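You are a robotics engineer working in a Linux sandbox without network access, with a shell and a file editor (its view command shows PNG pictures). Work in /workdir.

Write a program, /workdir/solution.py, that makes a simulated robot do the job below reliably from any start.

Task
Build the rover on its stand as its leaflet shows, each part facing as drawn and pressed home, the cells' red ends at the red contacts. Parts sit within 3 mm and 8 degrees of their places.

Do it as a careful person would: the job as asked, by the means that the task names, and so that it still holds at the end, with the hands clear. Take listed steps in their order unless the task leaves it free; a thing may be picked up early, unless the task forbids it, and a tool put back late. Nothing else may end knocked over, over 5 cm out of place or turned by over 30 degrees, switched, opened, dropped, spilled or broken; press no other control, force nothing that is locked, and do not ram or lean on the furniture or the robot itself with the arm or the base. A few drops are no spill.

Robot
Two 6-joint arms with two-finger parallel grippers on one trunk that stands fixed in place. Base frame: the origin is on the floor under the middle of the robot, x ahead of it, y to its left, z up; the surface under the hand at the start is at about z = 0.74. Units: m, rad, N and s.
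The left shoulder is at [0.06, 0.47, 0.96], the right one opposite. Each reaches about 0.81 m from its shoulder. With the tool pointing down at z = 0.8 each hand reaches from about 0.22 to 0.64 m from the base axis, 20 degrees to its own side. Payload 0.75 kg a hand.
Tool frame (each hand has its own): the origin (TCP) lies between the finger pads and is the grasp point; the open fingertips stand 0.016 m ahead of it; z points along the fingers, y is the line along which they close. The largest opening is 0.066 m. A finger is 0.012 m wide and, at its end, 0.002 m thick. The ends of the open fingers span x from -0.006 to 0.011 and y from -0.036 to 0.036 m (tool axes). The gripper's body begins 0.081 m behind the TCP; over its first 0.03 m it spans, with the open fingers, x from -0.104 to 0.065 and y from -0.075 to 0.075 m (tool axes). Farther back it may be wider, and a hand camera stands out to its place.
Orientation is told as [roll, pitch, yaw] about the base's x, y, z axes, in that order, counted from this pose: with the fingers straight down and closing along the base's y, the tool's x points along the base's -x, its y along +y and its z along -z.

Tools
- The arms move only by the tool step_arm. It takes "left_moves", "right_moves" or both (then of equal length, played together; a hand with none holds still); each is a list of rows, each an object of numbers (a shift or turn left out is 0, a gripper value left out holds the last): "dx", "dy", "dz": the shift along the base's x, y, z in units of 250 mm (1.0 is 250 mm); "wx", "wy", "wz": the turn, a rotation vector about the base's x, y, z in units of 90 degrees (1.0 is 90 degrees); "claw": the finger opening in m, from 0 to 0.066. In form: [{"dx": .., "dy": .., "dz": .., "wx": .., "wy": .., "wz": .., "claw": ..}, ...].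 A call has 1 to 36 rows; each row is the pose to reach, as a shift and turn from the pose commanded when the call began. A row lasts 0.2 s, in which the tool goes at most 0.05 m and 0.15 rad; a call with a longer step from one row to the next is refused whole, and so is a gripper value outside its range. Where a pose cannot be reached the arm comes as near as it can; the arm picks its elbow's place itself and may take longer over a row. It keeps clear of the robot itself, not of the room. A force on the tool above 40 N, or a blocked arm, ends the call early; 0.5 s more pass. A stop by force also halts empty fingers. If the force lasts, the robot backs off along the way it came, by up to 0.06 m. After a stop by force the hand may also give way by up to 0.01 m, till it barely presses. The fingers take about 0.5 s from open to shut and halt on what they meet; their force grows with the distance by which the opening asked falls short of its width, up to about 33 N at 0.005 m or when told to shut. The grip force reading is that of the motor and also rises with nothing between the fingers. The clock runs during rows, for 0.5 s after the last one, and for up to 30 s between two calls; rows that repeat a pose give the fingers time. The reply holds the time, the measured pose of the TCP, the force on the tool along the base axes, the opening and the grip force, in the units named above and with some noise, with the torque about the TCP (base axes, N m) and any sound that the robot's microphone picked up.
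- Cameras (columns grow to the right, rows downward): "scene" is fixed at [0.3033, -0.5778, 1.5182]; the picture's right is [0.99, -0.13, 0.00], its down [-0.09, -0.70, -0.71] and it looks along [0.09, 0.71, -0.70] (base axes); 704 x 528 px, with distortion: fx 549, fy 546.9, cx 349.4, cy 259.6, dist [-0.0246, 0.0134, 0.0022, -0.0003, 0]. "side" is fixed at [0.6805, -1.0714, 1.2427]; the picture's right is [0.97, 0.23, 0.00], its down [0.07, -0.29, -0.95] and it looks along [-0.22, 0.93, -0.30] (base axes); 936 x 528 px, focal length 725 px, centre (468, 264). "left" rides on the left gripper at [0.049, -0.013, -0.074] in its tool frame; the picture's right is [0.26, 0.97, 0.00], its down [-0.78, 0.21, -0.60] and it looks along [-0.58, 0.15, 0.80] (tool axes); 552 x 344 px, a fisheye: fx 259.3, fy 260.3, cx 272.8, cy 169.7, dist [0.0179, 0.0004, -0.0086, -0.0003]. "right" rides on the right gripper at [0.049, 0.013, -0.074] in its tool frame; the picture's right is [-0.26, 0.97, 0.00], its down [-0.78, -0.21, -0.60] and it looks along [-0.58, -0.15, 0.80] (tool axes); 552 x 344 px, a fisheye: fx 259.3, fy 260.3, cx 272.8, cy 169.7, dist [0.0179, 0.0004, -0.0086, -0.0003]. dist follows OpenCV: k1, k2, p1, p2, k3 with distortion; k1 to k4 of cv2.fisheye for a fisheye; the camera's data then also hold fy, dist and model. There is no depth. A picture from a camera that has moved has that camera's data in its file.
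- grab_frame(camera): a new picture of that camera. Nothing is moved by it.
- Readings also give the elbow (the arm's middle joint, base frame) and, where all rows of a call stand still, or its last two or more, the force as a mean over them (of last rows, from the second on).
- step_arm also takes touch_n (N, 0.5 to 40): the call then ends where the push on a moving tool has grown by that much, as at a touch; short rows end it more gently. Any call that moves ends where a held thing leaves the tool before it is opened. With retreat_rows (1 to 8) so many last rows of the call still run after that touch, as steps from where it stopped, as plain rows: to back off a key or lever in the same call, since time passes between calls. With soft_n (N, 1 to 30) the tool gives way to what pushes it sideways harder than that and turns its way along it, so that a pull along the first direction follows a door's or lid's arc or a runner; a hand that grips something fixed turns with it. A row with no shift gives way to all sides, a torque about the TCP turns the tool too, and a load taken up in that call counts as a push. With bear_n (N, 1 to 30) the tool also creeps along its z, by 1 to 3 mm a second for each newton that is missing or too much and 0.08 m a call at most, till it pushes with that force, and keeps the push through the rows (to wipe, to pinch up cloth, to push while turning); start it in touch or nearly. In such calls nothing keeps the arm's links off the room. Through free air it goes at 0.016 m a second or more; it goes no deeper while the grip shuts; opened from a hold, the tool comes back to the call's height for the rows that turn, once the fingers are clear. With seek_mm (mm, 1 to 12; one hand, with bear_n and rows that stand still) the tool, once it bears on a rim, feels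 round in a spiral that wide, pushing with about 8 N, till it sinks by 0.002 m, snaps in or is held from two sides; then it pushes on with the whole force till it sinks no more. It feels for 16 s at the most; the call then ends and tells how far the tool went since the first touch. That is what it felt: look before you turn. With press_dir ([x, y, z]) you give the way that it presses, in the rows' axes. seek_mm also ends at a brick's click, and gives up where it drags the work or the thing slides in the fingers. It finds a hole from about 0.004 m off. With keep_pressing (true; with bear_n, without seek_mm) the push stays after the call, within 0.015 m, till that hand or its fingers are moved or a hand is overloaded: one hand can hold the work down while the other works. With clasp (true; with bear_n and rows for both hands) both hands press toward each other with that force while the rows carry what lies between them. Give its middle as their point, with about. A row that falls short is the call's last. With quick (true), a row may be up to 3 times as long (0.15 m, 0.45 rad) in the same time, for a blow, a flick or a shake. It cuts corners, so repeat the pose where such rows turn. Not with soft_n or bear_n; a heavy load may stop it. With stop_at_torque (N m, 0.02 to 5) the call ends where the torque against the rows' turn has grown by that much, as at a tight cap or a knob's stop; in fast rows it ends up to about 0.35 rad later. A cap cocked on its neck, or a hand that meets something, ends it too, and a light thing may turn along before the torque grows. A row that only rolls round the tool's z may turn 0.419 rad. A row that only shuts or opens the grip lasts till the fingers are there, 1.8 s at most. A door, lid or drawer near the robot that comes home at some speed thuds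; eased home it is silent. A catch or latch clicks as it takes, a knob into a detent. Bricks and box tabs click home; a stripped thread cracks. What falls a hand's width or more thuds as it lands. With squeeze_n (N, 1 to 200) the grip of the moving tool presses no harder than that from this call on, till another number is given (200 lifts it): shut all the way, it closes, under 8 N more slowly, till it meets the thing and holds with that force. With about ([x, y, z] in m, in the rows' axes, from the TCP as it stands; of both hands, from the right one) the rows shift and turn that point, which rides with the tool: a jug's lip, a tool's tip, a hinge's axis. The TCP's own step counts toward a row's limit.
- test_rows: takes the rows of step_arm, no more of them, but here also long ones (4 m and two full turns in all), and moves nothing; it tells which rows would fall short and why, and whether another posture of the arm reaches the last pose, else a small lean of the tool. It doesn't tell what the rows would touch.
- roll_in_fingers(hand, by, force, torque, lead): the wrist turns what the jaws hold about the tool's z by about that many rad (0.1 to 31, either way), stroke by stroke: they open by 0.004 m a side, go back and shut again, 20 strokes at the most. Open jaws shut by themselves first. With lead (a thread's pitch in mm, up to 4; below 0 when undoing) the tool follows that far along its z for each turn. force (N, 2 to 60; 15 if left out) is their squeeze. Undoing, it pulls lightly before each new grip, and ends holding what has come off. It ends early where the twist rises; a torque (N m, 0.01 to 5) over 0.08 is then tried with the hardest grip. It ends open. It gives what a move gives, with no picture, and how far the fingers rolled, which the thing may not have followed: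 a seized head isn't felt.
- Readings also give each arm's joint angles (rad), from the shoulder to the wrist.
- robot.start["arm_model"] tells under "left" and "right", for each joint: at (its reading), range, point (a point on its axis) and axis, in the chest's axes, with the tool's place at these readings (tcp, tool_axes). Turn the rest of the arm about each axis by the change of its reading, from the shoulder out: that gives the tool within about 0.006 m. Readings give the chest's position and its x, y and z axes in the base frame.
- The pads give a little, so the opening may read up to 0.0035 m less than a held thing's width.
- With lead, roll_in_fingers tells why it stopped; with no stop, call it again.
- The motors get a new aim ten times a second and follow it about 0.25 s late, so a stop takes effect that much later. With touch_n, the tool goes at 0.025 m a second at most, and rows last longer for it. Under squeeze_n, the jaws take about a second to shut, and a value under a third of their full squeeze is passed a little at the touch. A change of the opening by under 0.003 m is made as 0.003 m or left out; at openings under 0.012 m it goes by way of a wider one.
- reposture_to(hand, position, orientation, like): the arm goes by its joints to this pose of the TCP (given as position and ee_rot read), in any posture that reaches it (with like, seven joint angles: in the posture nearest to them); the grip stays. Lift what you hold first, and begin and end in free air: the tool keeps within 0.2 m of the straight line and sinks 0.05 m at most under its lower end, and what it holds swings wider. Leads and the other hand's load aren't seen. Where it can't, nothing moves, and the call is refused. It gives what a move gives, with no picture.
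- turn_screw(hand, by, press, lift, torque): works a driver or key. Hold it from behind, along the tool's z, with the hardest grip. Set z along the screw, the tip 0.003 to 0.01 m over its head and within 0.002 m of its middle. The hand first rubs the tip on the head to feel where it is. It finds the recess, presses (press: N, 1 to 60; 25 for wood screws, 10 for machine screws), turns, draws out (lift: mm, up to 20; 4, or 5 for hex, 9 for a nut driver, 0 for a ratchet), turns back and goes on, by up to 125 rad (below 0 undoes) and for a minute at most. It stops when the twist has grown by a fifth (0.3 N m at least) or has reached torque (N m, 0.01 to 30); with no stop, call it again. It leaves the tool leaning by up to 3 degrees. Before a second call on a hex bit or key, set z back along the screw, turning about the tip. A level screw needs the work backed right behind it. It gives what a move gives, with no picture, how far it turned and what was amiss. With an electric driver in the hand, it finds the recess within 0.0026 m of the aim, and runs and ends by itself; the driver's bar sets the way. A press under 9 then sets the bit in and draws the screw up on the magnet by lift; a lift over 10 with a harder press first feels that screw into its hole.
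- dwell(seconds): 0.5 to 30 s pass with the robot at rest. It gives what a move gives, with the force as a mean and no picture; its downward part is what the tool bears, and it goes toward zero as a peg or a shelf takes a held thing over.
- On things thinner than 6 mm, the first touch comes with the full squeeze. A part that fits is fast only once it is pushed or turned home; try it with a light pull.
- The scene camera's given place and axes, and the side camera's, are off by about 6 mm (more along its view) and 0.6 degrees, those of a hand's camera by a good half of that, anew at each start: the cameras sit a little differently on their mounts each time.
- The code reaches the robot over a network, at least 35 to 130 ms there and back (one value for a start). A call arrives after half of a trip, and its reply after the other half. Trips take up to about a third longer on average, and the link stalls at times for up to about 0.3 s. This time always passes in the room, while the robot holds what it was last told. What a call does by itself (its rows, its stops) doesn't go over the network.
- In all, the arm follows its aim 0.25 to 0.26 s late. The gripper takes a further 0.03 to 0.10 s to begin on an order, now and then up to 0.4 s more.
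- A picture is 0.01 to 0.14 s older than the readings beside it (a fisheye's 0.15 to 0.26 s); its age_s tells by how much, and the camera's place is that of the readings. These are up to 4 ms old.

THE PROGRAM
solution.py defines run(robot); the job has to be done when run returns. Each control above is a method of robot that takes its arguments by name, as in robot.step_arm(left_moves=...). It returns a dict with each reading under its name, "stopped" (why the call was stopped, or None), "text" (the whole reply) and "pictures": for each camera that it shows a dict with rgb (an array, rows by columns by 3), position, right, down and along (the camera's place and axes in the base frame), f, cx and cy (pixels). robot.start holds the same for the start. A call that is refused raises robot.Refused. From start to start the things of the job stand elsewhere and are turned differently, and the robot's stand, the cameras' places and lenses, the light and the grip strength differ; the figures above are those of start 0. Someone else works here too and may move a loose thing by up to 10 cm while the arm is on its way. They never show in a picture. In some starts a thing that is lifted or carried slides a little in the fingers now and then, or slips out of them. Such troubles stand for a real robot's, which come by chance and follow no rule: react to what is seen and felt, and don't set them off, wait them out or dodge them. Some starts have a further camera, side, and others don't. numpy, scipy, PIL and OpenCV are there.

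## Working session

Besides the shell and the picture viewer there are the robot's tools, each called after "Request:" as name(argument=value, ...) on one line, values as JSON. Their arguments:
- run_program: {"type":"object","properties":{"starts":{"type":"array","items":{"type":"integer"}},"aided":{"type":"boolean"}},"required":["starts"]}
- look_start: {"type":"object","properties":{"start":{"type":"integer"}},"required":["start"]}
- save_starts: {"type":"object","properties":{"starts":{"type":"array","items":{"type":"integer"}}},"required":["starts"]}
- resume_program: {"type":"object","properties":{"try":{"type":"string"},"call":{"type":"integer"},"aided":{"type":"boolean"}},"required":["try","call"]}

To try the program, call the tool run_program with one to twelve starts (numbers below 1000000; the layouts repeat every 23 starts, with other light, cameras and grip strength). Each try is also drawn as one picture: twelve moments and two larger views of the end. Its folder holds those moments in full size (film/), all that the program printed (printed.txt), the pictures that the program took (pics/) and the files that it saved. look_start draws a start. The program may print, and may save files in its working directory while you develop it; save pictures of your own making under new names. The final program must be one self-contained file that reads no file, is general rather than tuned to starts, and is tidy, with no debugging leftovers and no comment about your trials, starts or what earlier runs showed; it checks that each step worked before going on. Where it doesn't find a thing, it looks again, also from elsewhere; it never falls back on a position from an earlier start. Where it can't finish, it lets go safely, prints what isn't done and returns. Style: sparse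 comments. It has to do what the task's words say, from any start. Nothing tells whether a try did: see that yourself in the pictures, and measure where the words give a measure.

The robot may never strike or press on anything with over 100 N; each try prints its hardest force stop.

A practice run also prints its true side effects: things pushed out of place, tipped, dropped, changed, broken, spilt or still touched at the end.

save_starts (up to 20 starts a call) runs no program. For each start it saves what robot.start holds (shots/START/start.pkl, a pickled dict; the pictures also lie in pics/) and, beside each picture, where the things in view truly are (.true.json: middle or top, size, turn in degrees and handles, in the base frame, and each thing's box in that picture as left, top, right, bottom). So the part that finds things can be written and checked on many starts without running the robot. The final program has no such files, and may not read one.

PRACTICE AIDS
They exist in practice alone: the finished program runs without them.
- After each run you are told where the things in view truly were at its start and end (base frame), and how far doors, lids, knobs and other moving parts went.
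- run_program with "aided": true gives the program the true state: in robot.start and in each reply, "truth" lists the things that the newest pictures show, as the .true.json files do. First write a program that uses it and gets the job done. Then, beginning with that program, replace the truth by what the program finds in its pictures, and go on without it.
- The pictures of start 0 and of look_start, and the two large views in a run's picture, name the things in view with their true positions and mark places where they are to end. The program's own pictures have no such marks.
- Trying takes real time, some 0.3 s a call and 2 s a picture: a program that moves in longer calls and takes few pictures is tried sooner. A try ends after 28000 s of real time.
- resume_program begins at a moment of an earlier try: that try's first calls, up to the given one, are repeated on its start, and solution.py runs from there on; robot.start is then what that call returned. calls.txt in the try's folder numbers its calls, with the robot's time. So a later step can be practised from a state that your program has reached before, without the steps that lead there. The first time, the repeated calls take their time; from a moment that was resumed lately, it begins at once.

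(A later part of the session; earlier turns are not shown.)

```bash
cd /workdir; ls; wc -l src/*.py; ls runs | tail -20
```

```text
BA.py
V.py
body.py
build.py
dev.py
lib.py
mkresume.py
models_dev.py
pics
runs
shots
solution.py
src
start0
t_data.py
t_dev.py
t_fuse.py
t_joint.py
t_press.py
tmp
vdev.py
   262 src/a_geom.py
    21 src/a_zcolours.py
    77 src/b_kin.py
   178 src/c_models.py
   377 src/d_vis.py
   345 src/e_arm.py
   299 src/f_bench.py
   202 src/g_parts.py
   219 src/h_search.py
   276 src/i_plan.py
   500 src/j_build.py
  2756 total
020_start25
021_start25
022_start46
022_start50
022_start52
022_start54
022_start56
022_start60
022_start65
022_start66
023_start65
024_start65
025_start70
025_start71
025_start72
025_start74
025_start78
025_start81
025_start82
025_start91
```

```bash
cd /workdir; cat src/h_search.py
```

```text
# ---------------------------------------------------------------- finding parts

LOOKOUTS = [(-90, 110), (-90, 300), (150, 320), (170, 120), (-90, -130), (-70, -340), (190, -340), (190, -130)]
MAT, TABLE = np.array([(-216, -452), (312, 433)]), np.array([(-216, -560), (400, 433)])
FAINTEST = 0.25
ABOUT_FACE = pose((-4, 0, 0), rot(np.pi * EZ))


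class Missing(Trouble):
    """A part isn't where it was thought to be."""

    def __init__(self, part, why):
        super().__init__(f"the {part.name} {why}")
        self.part = part


def visibility(picture, points):
    pixels = picture.project(points)
    return np.mean(picture.inside(pixels) & (sample(picture.backdrop[0], pixels) > np.linalg.norm(points - picture.T[:3, 3], axis=1) - 12))


def facing(part, T, pictures):
    """How much pictures speak for the mast's lens being where pose T has it rather than on the head's other side."""
    total = 0.0
    for picture in pictures if part.name == "mast" else ():
        eye, spots = picture.T[:3, 3], apply(T, RANDOM.uniform((-18, -14, 77), (14, 14, 99), (600, 3)))
        light, shown = picture.tones(sample(picture.smooth, picture.project(spots)))[:, 0], picture.inside(picture.project(spots))
        hits = [cast([(part.shape, A)] + picture.bodies, eye, unit(spots - eye)) for A in (T, T @ ABOUT_FACE)]
        colours = [np.where(shown & (colour >= 0), np.take(COLOUR_NAMES, colour), "") for _, colour, _, _ in hits]
        head = light[(colours[0] == "grey") & (colours[1] == "grey")]
        for k, sign in enumerate((1, -1)):
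            lens = light[(colours[k] == "black") & (hits[k][3] == 0) & np.isin(colours[1 - k], ("grey", "mat"))]
            if len(lens) > 5 and len(head) > 30 and np.median(head) > -0.8:
                total += sign * min(len(lens) / 30, 1) * np.clip((np.median(head) - np.median(lens)) / 0.35 - 1, -1, 1)
    return total


class Chart:
    """Gathers the hints of several pictures on a grid between two corners of the bench."""

    def __init__(self, pictures, easel, corners):
        z, x, y = np.meshgrid((5, 15, 30, 66, 92), *(np.arange(low, high, 4.0) for low, high in zip(*corners)), indexing="ij")
        self.pictures, self.points, self.size, self.rays = pictures, np.c_[x.ravel(), y.ravel(), z.ravel()], z.shape, []
        index = np.flatnonzero((np.abs(self.points[:, :2]) < (125, 60)).all(1) | (self.points[:, 2] < 50))
        index = index[clearance(easel, self.points[index, None] * (1, 1, 0), np.zeros(1), 5) > 4]
        self.weight = np.full(len(self.points), 0.4)
        for picture in pictures:
            pixels, reach = picture.project(self.points[index]), np.linalg.norm(self.points[index] - picture.T[:3, 3], axis=1)
            shown = picture.inside(pixels) & (sample(picture.backdrop[0], pixels) > reach - 15) & (picture.focal[0] / reach > 0.45)
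            self.rays.append((index[shown], pixels[shown], np.minimum(picture.focal[0] / reach[shown], 1)))
            self.weight[index[shown]] += self.rays[-1][2]

    def spots(self, kind, taken):
        """Places where the pictures agree on a kind's colours, or on unexplained edges; best first."""
        value, points = np.zeros(len(self.points)), self.points
        for picture, (index, pixels, weight) in zip(self.pictures, self.rays):
            hint = picture.hint(kind.keys)
            for shape, T in taken:
                corners = picture.project(apply(T, shape.vertices))
                if picture.inside(corners).any() and np.ptp(corners, axis=0).max() < 400:
                    outline = cv2.convexHull(corners.round().astype(np.int32))
                    cv2.polylines(cv2.fillConvexPoly(hint, outline, 0), [outline], True, 0, 7)
            value[index] += weight * np.sqrt(sample(hint, pixels))
        value = (value / self.weight) ** 2 * (1 - points[:, 2] / 400)
        value = np.ravel([cv2.GaussianBlur(layer, (0, 0), kind.shape.radius / 16 + 0.3) for layer in value.reshape(self.size)])
        if not kind.keys:
            # Without a colour to go by, a part can't be told from the things of the next station.
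            value[points[:, 1] < MAT[0, 1] - 15] = 0
        found, top = [], value.max()
        while len(found) < (6 if kind.keys else 10) and value.max() > max(0.15 * top, 0.003):
            found.append(points[value.argmax()])
            value[np.linalg.norm(points[:, :2] - found[-1][:2], axis=1) < min(kind.shape.radius + 8, 38)] = 0
        return found


class Finder(Bench):
    """Finds the parts and keeps track of them."""

    def refreshed(self, picture, *but):
        return picture.posed(picture.T, self.bodies(*but) + picture.hands)

    def witnesses(self, pictures, spot, part):
        """The pictures that show a spot best, with all else that is known drawn in."""
        points = spot + sphere_points(30) * (1, 1, 0.2) * part.shape.radius
        worth = [visibility(p, points) ** 2 * p.focal[0] / np.linalg.norm(spot - p.T[:3, 3]) for p in pictures]
        return [self.refreshed(pictures[k], part) for k in np.argsort(worth)[:-5:-1] if worth[k] > 0.25 * max(worth)]

    def identify(self, part, chart):
        """Searches a chart's pictures for a part; gives the support for the place found."""
        kind, pictures, best = part.kind, chart.pictures, 0.12
        taken = [(other.shape, other.T) for other in self.parts if other.T is not None and not other.holder] + part.dismissed
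        for T in RACKED.get(part.name, ()):
            spot = apply(T, part.shape.middle)
            views = self.witnesses(pictures, spot, part)
            if views and all(apart(T, other)[0] > 15 for _, other in taken) and kind.scorer(views, spot, 10)(T[None], 3)[0] > FAINTEST:
                part.T = T
                return 1.0
        for spot in chart.spots(kind, taken):
            views = self.witnesses(pictures, spot, part)
            if views:
                Ts, scores = kind.guesses(kind.scorer(views, spot, 35), spot, 4 + part.shape.radius / 4)
                scores *= 1 if len(views) > 1 else 0.8
                if scores[0] > best:
                    part.T, best = Ts[0], scores[0]
                dbg("identify", part.name, spot, scores[:2], len(views))
            if best > 0.8:
                break
        return best

    def confirm(self, part, chart, support):
        """Takes a close look where a part was seen only faintly, and at the next likeliest places if it isn't there."""
        for _ in range(3):
            if part.T is None or support > 0.55:
                return
            try:
                return self.examine(part)
            except Missing:
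                part.T = None
                support = self.identify(part, chart)
        part.T = part.T if support > 0.55 else None

    def lost(self):
        return sorted((part for part in self.parts if part.T is None and not part.holder), key=lambda part: list(KINDS).index(part.name))

    def observer(self, spot, distance, **wishes):
        """Brings the hand that has the better view of a spot there."""
        costs = [self.viewpoints(arm, spot, distance, **wishes)[1][0] + 1.5 * self.parked(arm) + 100 * bool(arm.load) for arm in self.arms]
        arm = self.arms[np.argmin(costs)]
        self.park(self.other(arm))
        self.go_to_view(arm, spot, distance, **wishes)
        return arm

    def survey(self, near=None, pictures=()):
        """Looks for the parts whose place isn't known: round a spot first, then all over the bench."""
        rounds = [(LOOKOUTS, 75, MAT), (np.array(LOOKOUTS[::-1]) * 1.1 + (15, 0), 55, TABLE)]
        if near is not None:
            near = np.clip(near[:2], *MAT)
            rounds.insert(0, (near + np.outer((-1, 1), (0, 40)), 65, np.clip(near + np.outer((-1, 1), (180, 180)), *TABLE)))
        margin, self.margin = self.margin, 45
        for spots, elevation, corners in rounds:
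            pictures = list(pictures)
            for spot in spots:
                try:
                    arm = self.observer(np.r_[spot, 10], 290, elevation=elevation, unlike=[p.T[:3, 3] for p in pictures[-1:]])
                    pictures.append(self.look(arm))
                except Trouble:
                    continue
            for arm in self.arms:
                self.park(arm)
            chart = Chart(pictures + [self.overview()], self.easel, corners)
            for part, support in [(part, self.identify(part, chart)) for part in self.lost()]:
                self.confirm(part, chart, support)
            if not self.lost():
                break
        self.margin = margin

    def search(self, parts):
        """Looks everywhere for one of these parts, also where they were ruled out."""
        for part in parts:
            part.dismissed = []
        self.survey()
        if all(part.T is None for part in parts):
            raise Trouble(f"no {parts[0].name} is in sight")

    def examine(self, part):
        """Looks at a loose part from close by and fixes its pose."""
        spot, views, scores = part.middle, [], [0]
        for elevation in (70, 45, 50):
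            try:
                arm = self.observer(spot, 120 + part.shape.radius, elevation=elevation, unlike=[p.T[:3, 3] for p in views], but=[part])
            except Trouble:
                continue
            views.append(self.look(arm, part))
            if elevation < 70:
                Ts, scores = part.kind.guesses(part.kind.scorer(views, spot, 20), spot, 6, [part.T])
                rival = [s for T, s in zip(Ts, scores) if part.kind.gap(Ts[0], T)[1] > 25 * DEG]
                dbg("examine", part.name, scores[:3], rival[:1], part.kind.gap(part.T, Ts[0]))
                if scores[0] > 0.5 and max(rival, default=0) < 0.9 * scores[0]:
                    break
        if scores[0] < (0.4 if part.kind.keys else 0.28):
            part.dismissed = part.dismissed[-2:] + [(part.shape, part.T)]
            raise Missing(part, "isn't where it was seen")
        part.T = fit_edges(part.shape, Ts[0], [(p, p.bodies) for p in views], belief(4, 6), (6, 4, 2), gap=2, slack=0.8)[0]
        part.facing = facing(part, part.T, views)
        dbg("facing %.1f" % part.facing) if part.name == "mast" else 0
        if part.facing < -0.5:
            part.facing = 0.0
            part.T = self.match(part, part.T @ ABOUT_FACE, views, 3, 4)[0]
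        self.walls[0] = NEXT_STATION, pose(min(part.middle[1] + 450, 0) * EY)

    def sunk(self, part):
        """How far a part seems to lie below or above what it stands on, where that is an error of sight."""
        feet = apply(part.T, part.kind.corners)
        feet = feet[feet[:, 2] < feet[:, 2].min() + 1]
        gaps = np.array([cast(self.bodies(part), foot + 4.5 * EZ, -EZ[None])[0][0] - 4.5 for foot in feet])
        gaps = gaps[gaps < 2.5]
        return np.median(gaps) if len(gaps) else min(feet[0, 2], 0)

    @staticmethod
    def match(part, T, pictures, shift, turn, R=np.eye(3)):
        """A part's pose in some pictures, near T by these errors along the axes R, and the support for it."""
        shape, middle = part.shape, apply(T, part.shape.middle)
        prior, M = belief(shift, turn, R), lever(middle - T[:3, 3])
        clues = [Clues(picture, middle, shape.radius + 3 * np.max(shift)) for picture in pictures]
        support = supporter(shape, clues, 1.0 if part.kind.keys else 2.0)

        def score(Ts, spread):
            steps = np.c_[Ts[:, :3, :3] @ shape.middle + Ts[:, :3, 3] - middle, Rotation.from_matrix(Ts[:, :3, :3] @ T[:3, :3].T).as_rotvec()]
            return support(Ts, spread) - 0.01 * ((steps @ prior) * steps).sum(1)

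        scale = np.array([1, 0.7, 0.5, 0.3, 0.2])
        Ts, scores = anneal(score, np.array([T] * 3), shape.middle, scale * np.max(shift), scale * np.max(turn), 50)
        found, _, outlines = fit_edges(shape, Ts[0], [(p, p.bodies) for p in pictures], M.T @ prior @ M, (5, 3, 2), T, 2, 0.3)
        if scores[0] > FAINTEST:
            part.facing += facing(part, found, pictures)
        dbg_match(part, T, found, pictures, outlines, scores[0])
        return found, scores[0]
```

```bash
cd /workdir; cat src/d_vis.py
```

```text
# ---------------------------------------------------------------- pictures

class Picture:
    """A camera picture; T is the camera's pose in whatever frame the caller works in."""

    def __init__(self, data):
        self.rgb = data["rgb"]
        self.focal = np.array([data["f"], data.get("fy", data["f"])])
        self.centre = np.array([data["cx"], data["cy"]])
        self.dist = np.array(data.get("dist", np.zeros(5)), float)
        self.fisheye = data.get("model") == "fisheye"
        u, _, v = np.linalg.svd(np.array([data["right"], data["down"], data["along"]]).T)
        self.T = pose(np.array(data["position"]) * 1000, u @ v)
        self.size = np.array(self.rgb.shape[1::-1])
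        self.smooth = cv2.GaussianBlur(self.rgb.astype(np.float32), (0, 0), 0.6)
        self.grey = np.array([125, 120, 125], np.float32)
        self.bodies, self.hands, self.layers, self.sighted = [], [], {}, False

    def posed(self, T, bodies):
        """The same picture with its camera's pose and the bodies known to be in it."""
        other = copy.copy(self)
        for cached in ("backdrop", "clues"):
            vars(other).pop(cached, None)
        other.T, other.bodies = T, bodies
        if T is not self.T:
            other.layers = {}
            other.balance()
        return other

    def balance(self):
        """Takes the white balance from where the mat should show."""
        points = np.array([(x, y, 0) for x in range(-180, 401, 20) for y in range(-380, 381, 20)], float)
        points = points[self.inside(self.project(points), 10)]
        colour = cast(self.bodies, self.T[:3, 3], unit(points - self.T[:3, 3]))[1]
        points = points[colour == COLOUR_NAMES.index("mat")]
        if len(points) >= 25:
            self.grey = np.median(sample(self.smooth, self.project(points)), 0)

    def backdrop(self):
        """Depth and colour of the known bodies at each pixel."""
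        u, v = np.meshgrid(*(np.arange(0.5, n, 2) for n in self.size))
        pixels, rays = np.c_[u.ravel(), v.ravel()], None
        depth, colour = np.where(self.inside(pixels, 1), np.float32(5000), 0), np.full(u.size, -1, np.int8)
        for shape, T in self.bodies:
            if (shape, T.tobytes()) not in self.layers:
                rays = self.rays(pixels) if rays is None else rays
                d, c, _, body = cast([(shape, T)], self.T[:3, 3], rays)
                self.layers[shape, T.tobytes()] = np.flatnonzero(body == 0), d[body == 0].astype(np.float32), c[body == 0].astype(np.int8)
            index, d, c = self.layers[shape, T.tobytes()]
            nearer = d < depth[index]
            depth[index[nearer]], colour[index[nearer]] = d[nearer], c[nearer]
        return [x.reshape(u.shape).repeat(2, 0).repeat(2, 1)[:self.size[1], :self.size[0]] for x in (depth, colour)]

    def clues(self):
        return Clues(self, self.T[:3, 3] + self.T[:3, 2], 1000)

    def hint(self, colours):
        """Where the picture shows these colours, or without any, edges, that nothing known explains."""
        known = cv2.erode(np.uint8(~np.isin(self.backdrop[1], (-1, COLOUR_NAMES.index("paper")))), np.ones((7, 7))) > 0
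        if colours:
            return np.max([self.clues.favour(COLOUR_NAMES.index(c)) for c in colours], 0).clip(0) * known
        edges = np.linalg.norm(cv2.GaussianBlur(self.clues.edges, (0, 0), 1.5), axis=2)
        plain = (self.clues.favour(COLOUR_NAMES.index("grey")) > -0.7) & known
        return cv2.GaussianBlur((edges - 0.15).clip(0) * plain, (0, 0), 3)

    def tones(self, rgb):
        """Brightness and two hue coordinates, measured against the mat."""
        x = rgb / self.grey
        mean = x.mean(-1)
        return np.stack([np.log(mean + 0.12), (x[..., 0] - x[..., 1]) / (mean + 0.25),
                         ((x[..., 0] + x[..., 1]) / 2 - x[..., 2]) / (mean + 0.25)], -1)

    def project(self, points):
        x, y, z = ((np.atleast_2d(points) - self.T[:3, 3]) @ self.T[:3, :3]).T
        d = self.dist
        if self.fisheye:
            r = np.maximum(np.hypot(x, y), 1e-9)
            a = np.minimum(np.arctan2(r, z), 1.6)
            s = a * (1 + a * a * (d[0] + a * a * (d[1] + a * a * (d[2] + a * a * d[3])))) / r
            s = np.where(a < 1.3, s, 3 / r)
            return np.c_[x * s, y * s] * self.focal + self.centre
        x, y = np.clip(np.array([x, y]) / np.maximum(z, 1e-3), -1.5, 1.5)
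        r2 = x * x + y * y
        s = 1 + r2 * (d[0] + r2 * (d[1] + r2 * d[4]))
        return np.c_[x * s + 2 * d[2] * x * y + d[3] * (r2 + 2 * x * x),
                     y * s + 2 * d[3] * x * y + d[2] * (r2 + 2 * y * y)] * self.focal + self.centre

    def rays(self, pixels):
        x, y = ((np.atleast_2d(pixels) - self.centre) / self.focal).T
        d = self.dist
        if self.fisheye:
            r = np.maximum(np.hypot(x, y), 1e-9)
            a = r
            for _ in range(5):
                a = r / (1 + a * a * (d[0] + a * a * (d[1] + a * a * (d[2] + a * a * d[3]))))
            return np.c_[x * np.sin(a) / r, y * np.sin(a) / r, np.cos(a)] @ self.T[:3, :3].T
        u, v = x, y
        for _ in range(5):
            r2 = u * u + v * v
            s = 1 + r2 * (d[0] + r2 * (d[1] + r2 * d[4]))
            u, v = ((x - 2 * d[2] * u * v - d[3] * (r2 + 2 * u * u)) / s,
                    (y - 2 * d[3] * u * v - d[2] * (r2 + 2 * v * v)) / s)
        return unit(np.c_[u, v, np.ones_like(u)]) @ self.T[:3, :3].T

    def inside(self, pixels, margin=3):
        ok = ((pixels >= margin) & (pixels <= self.size - 1 - margin)).all(-1)
        if self.fisheye:
            ok &= np.linalg.norm(pixels - self.centre, axis=-1) < 0.485 * self.size[0] - margin
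        return ok

    def on_plane(self, pixels, z):
        rays = self.rays(pixels)
        return self.T[:3, 3] + rays * ((z - self.T[2, 3]) / np.minimum(rays[:, 2], -1e-3))[:, None]


def likeness(tones, colours):
    """How well each row of tones suits that row's colour, from 0 to 1."""
    z = (tones - TONE_MEANS[colours][:, None]) @ TONE_SCALES[colours]
    return 1 / (1 + ((z * z) @ (1 / 9, 1 / 14, 1 / 24)) ** 2)


def density(tones, colour):
    z = (tones - TONE_MEANS[colour].astype(np.float32)) @ TONE_SCALES[colour].astype(np.float32)
    x = 1 / (1 + np.einsum("...i,...i->...", z, z) / 5)
    return (x * x) ** 2 * np.float32(np.linalg.det(TONE_SCALES[colour]))


def sample(image, pixels):
    flat = pixels.reshape(-1, 2).astype(np.float32)
    padded = np.resize(flat, (len(flat) // 512 + 1, 512, 2))
    values = cv2.remap(image, padded, None, cv2.INTER_LINEAR, borderMode=cv2.BORDER_REPLICATE)
    return values.reshape(-1, *image.shape[2:])[:len(flat)].reshape(*pixels.shape[:-1], *image.shape[2:])


class Outline:
    """The edge points of a body that a picture should show, with their matches in it."""

    def __init__(self, picture, shape, T, others=(), gap=3.0):
        self.picture = picture
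        eye = picture.T[:3, 3]
        local = shape.points - apply(inv(T), eye)
        facing = (shape.normals * local[:, None]).sum(2) < 0
        reach = np.linalg.norm(local, axis=1)
        index = np.flatnonzero((shape.sharp | (facing[:, 0] != facing[:, 1]))
                               & (shape.lot * gap < shape.spacing * picture.focal[0] / reach))
        X = apply(T, shape.points[index])
        pixels = picture.project(X)
        along = picture.project(X + 0.1 * shape.tangents[index] @ T[:3, :3].T) - pixels
        keep = picture.inside(pixels) & (np.linalg.norm(along, axis=1) * reach[index] > 0.03 * picture.focal[0])
        index, pixels, across = index[keep], pixels[keep], unit(along[keep])[:, ::-1] * (1, -1)
        probes = pixels + np.array([-0.12, 0.12, -1.8, 1.8])[:, None, None] * across
        hits = cast([(shape, T), *others], eye, picture.rays(probes.reshape(-1, 2)))
        depth, colour, normal, body = (h.reshape(4, len(index), *h.shape[1:]) for h in hits)
        depth = np.minimum(depth, 1e5)
        step = np.abs(depth[0] - depth[1]) > 1.5 + reach[index] * 0.005
        keep = ((np.abs(depth[:2].min(0) - reach[index]) < 0.5 + reach[index] * 0.006)
                & ((colour[0] != colour[1]) | step | ((normal[0] * normal[1]).sum(1) < 0.75))
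                & ~(colour == COLOUR_NAMES.index("blind")).any(0))
        clean = [(colour[k] == colour[k + 2]) & (((normal[k] * normal[k + 2]).sum(1) > 0.5) | (body[k] < 0)) for k in (0, 1)]
        self.index, self.pixels, self.across = index[keep], pixels[keep], across[keep]
        self.points = shape.points[self.index]
        self.sides = colour[:2, keep].T
        self.upward = normal[:2, keep, 2].T
        self.clean = (clean[0] & clean[1])[keep]

    def match(self, width):
        """Looks across each edge point for the likeliest colour steps."""
        pace = 0.5 if width <= 4 else 1.0
        offsets = np.arange(-width - 3, width + 3.01, pace)
        grid = self.pixels[:, None] + offsets[None, :, None] * self.across[:, None]
        along = (self.across[:, ::-1] * (1, -1))[:, None]
        profile = sum(sample(self.picture.smooth, grid + k * along) for k in (-1.2, 0, 1.2)) / 3
        k = int(1 / pace)
        slope = np.zeros_like(profile)
        slope[:, k:-k] = profile[:, 2 * k:] - profile[:, :-2 * k]
        size = np.linalg.norm(slope, axis=2)
        before, after = np.roll(size, 1, 1), np.roll(size, -1, 1)
        peak = (size > before) & (size >= after) & (np.abs(offsets) <= width)
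        fine = offsets + pace * 0.5 * (before - after) / np.minimum(before + after - 2 * size, -1e-6)
        score = peak * self.plausible(profile, size, 2 * k)
        best = np.argsort(-score, 1)[:, :5]
        self.offsets, self.scores = np.take_along_axis(fine, best, 1), np.take_along_axis(score, best, 1)
        self.offsets[self.scores <= 0] = 0
        self.scores *= np.where(self.clean, 1, 0.3)[:, None]
        return self

    def plausible(self, profile, size, k):
        tones = self.picture.tones(profile)
        near, far = np.roll(tones, k, 1), np.roll(tones, -k, 1)
        a, b = self.sides.T
        fits = []
        for own, other, here in ((a, b, near), (b, a, far)):
            known = likeness(here, own)
            rival = likeness(here, other)
            fits.append(np.where((own < 0)[:, None], 0.8 - 0.7 * rival, known / np.maximum(known + 0.5 * rival * (own != other)[:, None], 0.7)))
        return fits[0] * fits[1] * np.where(a == b, 0.4, 1.5)[:, None] * size ** 2 / (size ** 2 + 12 ** 2)

    def linear(self, T):
        """Where the points lie across their edges at pose T, and how that changes with a nudge."""
        X = apply(T, self.points)
        pixels = self.picture.project(X)
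        gradient = np.stack([((self.picture.project(X + 0.01 * e) - pixels) * self.across).sum(1) * 100
                             for e in (EX, EY, EZ)], 1)
        return ((pixels - self.pixels) * self.across).sum(1), np.c_[gradient, np.cross(X - T[:3, 3], gradient)]

    def assign(self, now, sigma):
        """Weight and residual of each point, its matches weighed by how near they lie."""
        gaps = self.offsets - now[:, None]
        w = self.scores * np.exp(-0.5 * (gaps / sigma) ** 2)
        total = w.sum(1)
        return total / (total + 0.15), (w * gaps).sum(1) / (total + 1e-9)


def belief(shift, turn, R=np.eye(3)):
    """Information matrix for standard errors in mm and degrees along the axes R."""
    blocks = [R @ np.diag(1 / np.broadcast_to(s, 3) ** 2.0) @ R.T for s in (np.array(shift), np.array(turn) * DEG)]
    return np.block([[blocks[0], np.zeros((3, 3))], [np.zeros((3, 3)), blocks[1]]])


def trust(picture, shape, T, slack):
    """How firmly one picture can fix a body's pose: far less along the line of sight than across it."""
    if not slack:
        return belief(0.02, 0.01)
    sight, M = apply(T, shape.middle) - picture.T[:3, 3], lever(T[:3, :3] @ shape.middle)
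    return M.T @ belief((slack, slack, 0.025 * length(sight)), 1, swing(EZ, sight)) @ M


def fit_edges(shape, T, views, prior, widths=(8, 4, 2), anchor=None, gap=3.0, slack=0.0, rim=False):
    """Fits a body's pose to (picture, other bodies) views; gives the pose, its information and the outlines.

    slack is how many mm each view may be off across its line of sight; with rim only clear silhouette edges count."""
    anchor = T if anchor is None else anchor
    ties = [trust(picture, shape, T, slack) for picture, _ in views]
    own = [T] * len(views)
    for width in widths:
        outlines = [Outline(p, shape, A, others, gap).match(width) for (p, others), A in zip(views, own)]
        for o in outlines if rim else ():
            o.scores *= (o.sides[:, :1] != o.sides[:, 1:]) * (o.scores > 0.3)
        lines = [o.linear(A) for o, A in zip(outlines, own)]
        offsets, steps = [between(T, A) for A in own], [np.zeros(6)] * len(views)
        held = prior @ between(T, anchor)
        for sigma in np.geomspace(width * 0.6, max(width * 0.15, 0.45), 8):
            info, pull, terms = np.zeros((6, 6)), held, []
            for outline, (now, J), offset, step, tie in zip(outlines, lines, offsets, steps, ties):
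                w, r = outline.assign(now + J @ step, sigma)
                w = w / (1.0 + sigma ** 2)
                H = (J.T * w) @ J
                b, G = J.T @ (w * r) + H @ step, np.linalg.inv(H + tie)
                info, pull = info + tie @ G @ H, pull + tie @ G @ (b + H @ offset)
                terms.append((G, b - tie @ offset))
            common = np.linalg.solve(info + prior, pull)
            steps = [G @ (b + tie @ common) for (G, b), tie in zip(terms, ties)]
        T, own = nudged(T, common), [nudged(A, step) for A, step in zip(own, steps)]
        for outline, (now, J), step in zip(outlines, lines, steps):
            outline.weights, outline.residuals = outline.assign(now + J @ step, 0.7)
    return T, (info + info.T) / 2, outlines


# ---------------------------------------------------------------- pose search

def sphere_points(n):
    z, a = 1 - (np.arange(n) + 0.5) * 2 / n, np.arange(n) * 2.399963
    return np.c_[np.sqrt(1 - z * z) * np.cos(a), np.sqrt(1 - z * z) * np.sin(a), z]


class Looks:
    """Samples of a shape's faces and edges as they show from each of many directions."""

    DIRECTIONS, FACES, EDGES = sphere_points(200), 80, 60

    def __init__(self, shape):
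        n = len(self.DIRECTIONS)
        self.shape, self.ready = shape, np.zeros(n, bool)
        self.points = np.zeros((n, self.FACES + 2 * self.EDGES, 3), np.float32)
        self.colours, self.area, self.length = np.zeros((n, self.FACES), int), np.zeros(n), np.zeros(n)
        self.usual_area, self.usual_length = 1.5 * shape.half @ np.roll(shape.half, 1), 5 * shape.half.sum()

    def index(self, directions):
        index = (directions @ self.DIRECTIONS.T).argmax(1)
        for k in np.unique(index[~self.ready[index]]):
            self.draw(k)
        return index

    def draw(self, k):
        shape, R = self.shape, swing(EZ, self.DIRECTIONS[k])
        eye = shape.middle + R[:, 2] * (120 + 3 * shape.radius)
        flat = (shape.vertices - shape.middle) @ R[:, :2]
        low, size = flat.min(0), np.ptp(flat, axis=0)
        lattice = (np.arange(600)[:, None] * (0.754878, 0.569840)) % 1
        rays = unit(shape.middle + (low + lattice * size) @ R[:, :2].T - eye)
        depth, which, _ = shape.cast(eye, rays)
        hit = np.flatnonzero(which >= 0)
        faces = np.resize(hit, self.FACES)
        to = shape.points - eye
        facing = (shape.normals * to[:, None]).sum(2) < 0
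        weight = np.where(facing[:, 0] != facing[:, 1], 1, 0.5 * (shape.sharp & facing[:, 0]))
        weight = weight * np.linalg.norm(np.cross(shape.tangents, R[:, 2]), axis=1)
        edges = np.flatnonzero(shape.lot < weight)
        edges = edges[shape.cast(eye, unit(to[edges]))[0] > np.linalg.norm(to[edges], axis=1) - 0.5]
        self.area[k], self.length[k] = size.prod() * len(hit) / 600, len(edges) * shape.spacing
        edges = edges[np.linspace(0, len(edges) - 1, self.EDGES).astype(int)]
        self.points[k] = np.vstack([eye + rays[faces] * depth[faces, None], shape.points[edges],
                                    shape.points[edges] + 0.5 * shape.tangents[edges]])
        self.colours[k], self.ready[k] = shape.colours[which[faces]], True


class Clues:
    """What speaks for a body near a spot in a picture: colours and edges that the known bodies don't explain."""

    def __init__(self, picture, spot, radius):
        self.picture, self.maps = picture, {}
        self.scale = picture.focal[0] / np.linalg.norm(spot - picture.T[:3, 3])
        centre, half = picture.project(spot)[0], 1.3 * radius * self.scale + 8
        self.low = np.clip(centre - half, 0, picture.size - 8).astype(int)
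        self.high = np.clip(centre + half, self.low + 8, picture.size).astype(int)
        window = np.s_[self.low[1]:self.high[1], self.low[0]:self.high[0]]
        self.depth, known = (x[window] for x in picture.backdrop)
        self.rgb = picture.smooth[window]
        self.tones = picture.tones(self.rgb)
        self.usual = 0.02
        for colour, name in enumerate(COLOUR_NAMES):
            here = cv2.blur((known == colour).astype(np.float32), (5, 5))
            self.usual = self.usual + (np.minimum(2 * here, 1) * 0.6 + (0.1 if name == "mat" else 0.01)) * density(self.tones, colour)
        gx, gy = (cv2.Sobel(self.rgb, -1, *d, scale=1 / 8) for d in ((1, 0), (0, 1)))
        xx, yy, xy = (gx * gx).sum(2), (gy * gy).sum(2), (gx * gy).sum(2)
        floor = 6 + 6 * np.percentile(xx + yy, 35)
        drawn = cv2.morphologyEx(known.astype(np.uint8), cv2.MORPH_GRADIENT, np.ones((5, 5))) > 0
        self.edges = np.stack([yy - xx, -2 * xy], -1) * (np.where(drawn, np.float32(0.3), 1) / (xx + yy + floor))[..., None]

    def favour(self, colour):
        p = density(self.tones, colour)
        return (p - self.usual) / (p + self.usual)

    def blurred(self, colours, blur):
        if (colours, blur) not in self.maps:
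            maps = np.dstack([self.favour(c) for c in colours] + [self.edges * np.float32(np.hypot(1, blur / 2))])
            self.maps[colours, blur] = cv2.GaussianBlur(maps, (0, 0), blur)
        return self.maps[colours, blur]

    def scores(self, looks, Ts, spread):
        """Colour and edge support for each pose, about 1 at best; spread is the poses' error in mm."""
        colours = np.unique(looks.shape.colours)
        maps = self.blurred(tuple(colours), 2.0 ** np.clip(np.round(np.log2(0.5 * spread * self.scale)), -1, 3))
        eye, R, p = self.picture.T[:3, 3], Ts[:, :3, :3], Ts[:, :3, 3]
        index = looks.index(np.einsum("hji,hj->hi", R, eye - p) - looks.shape.middle)
        points = looks.points[index] @ R.transpose(0, 2, 1) + p[:, None]
        pixels = self.picture.project(points.reshape(-1, 3)).reshape(len(Ts), -1, 2) - self.low
        n, m = looks.FACES, looks.FACES + looks.EDGES
        at = np.clip(pixels[:, :m] + 0.5, 0, self.high - self.low - 1)
        u, v = at.astype(int).transpose(2, 0, 1)
        shown = (length(at - pixels[:, :m]) < 2) & (self.depth[v, u] > length(points[:, :m] - eye) - 3 - spread)
        faces = maps[v[:, :n], u[:, :n], np.searchsorted(colours, looks.colours[index])]
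        dx, dy = unit(pixels[:, m:] - pixels[:, n:m]).transpose(2, 0, 1)
        edges = maps[v[:, n:], u[:, n:], -2] * (dx * dx - dy * dy) + maps[v[:, n:], u[:, n:], -1] * 2 * dx * dy
        return ((faces * shown[:, :n]).mean(1) * looks.area[index] / looks.usual_area,
                ((edges - 0.15) * shown[:, n:]).mean(1) * looks.length[index] / looks.usual_length)


def jittered(Ts, centre, shift, turn, copies):
    """Copies of each pose, moved at random about a point of the body; the first copy stays."""
    size = RANDOM.uniform(0.3, 1, (len(Ts), copies, 2, 1)) * (RANDOM.random((len(Ts), copies, 2, 1)) < 0.8)
    size[:, 0] = 0
    steps = RANDOM.normal(size=(len(Ts), copies, 2, 3)) * size
    R = Rotation.from_rotvec((steps[:, :, 1] * turn).reshape(-1, 3)).as_matrix().reshape(len(Ts), copies, 3, 3) @ Ts[:, None, :3, :3]
    return poses((Ts[:, :3, :3] @ centre + Ts[:, :3, 3])[:, None] + steps[:, :, 0] * shift - R @ centre, R)


def anneal(score, Ts, centre, shifts, turns, copies=24):
    """Lets each pose climb score(poses, spread) in ever smaller random steps; the best comes first."""
    for shift, turn in zip(shifts, turns):
        tried = jittered(Ts, centre, shift, turn * DEG, copies)
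        scores = score(tried.reshape(-1, 4, 4), np.max(shift)).reshape(len(Ts), copies)
        Ts = tried[np.arange(len(Ts)), scores.argmax(1)]
    order = np.argsort(-scores.max(1))
    return Ts[order], scores.max(1)[order]
```

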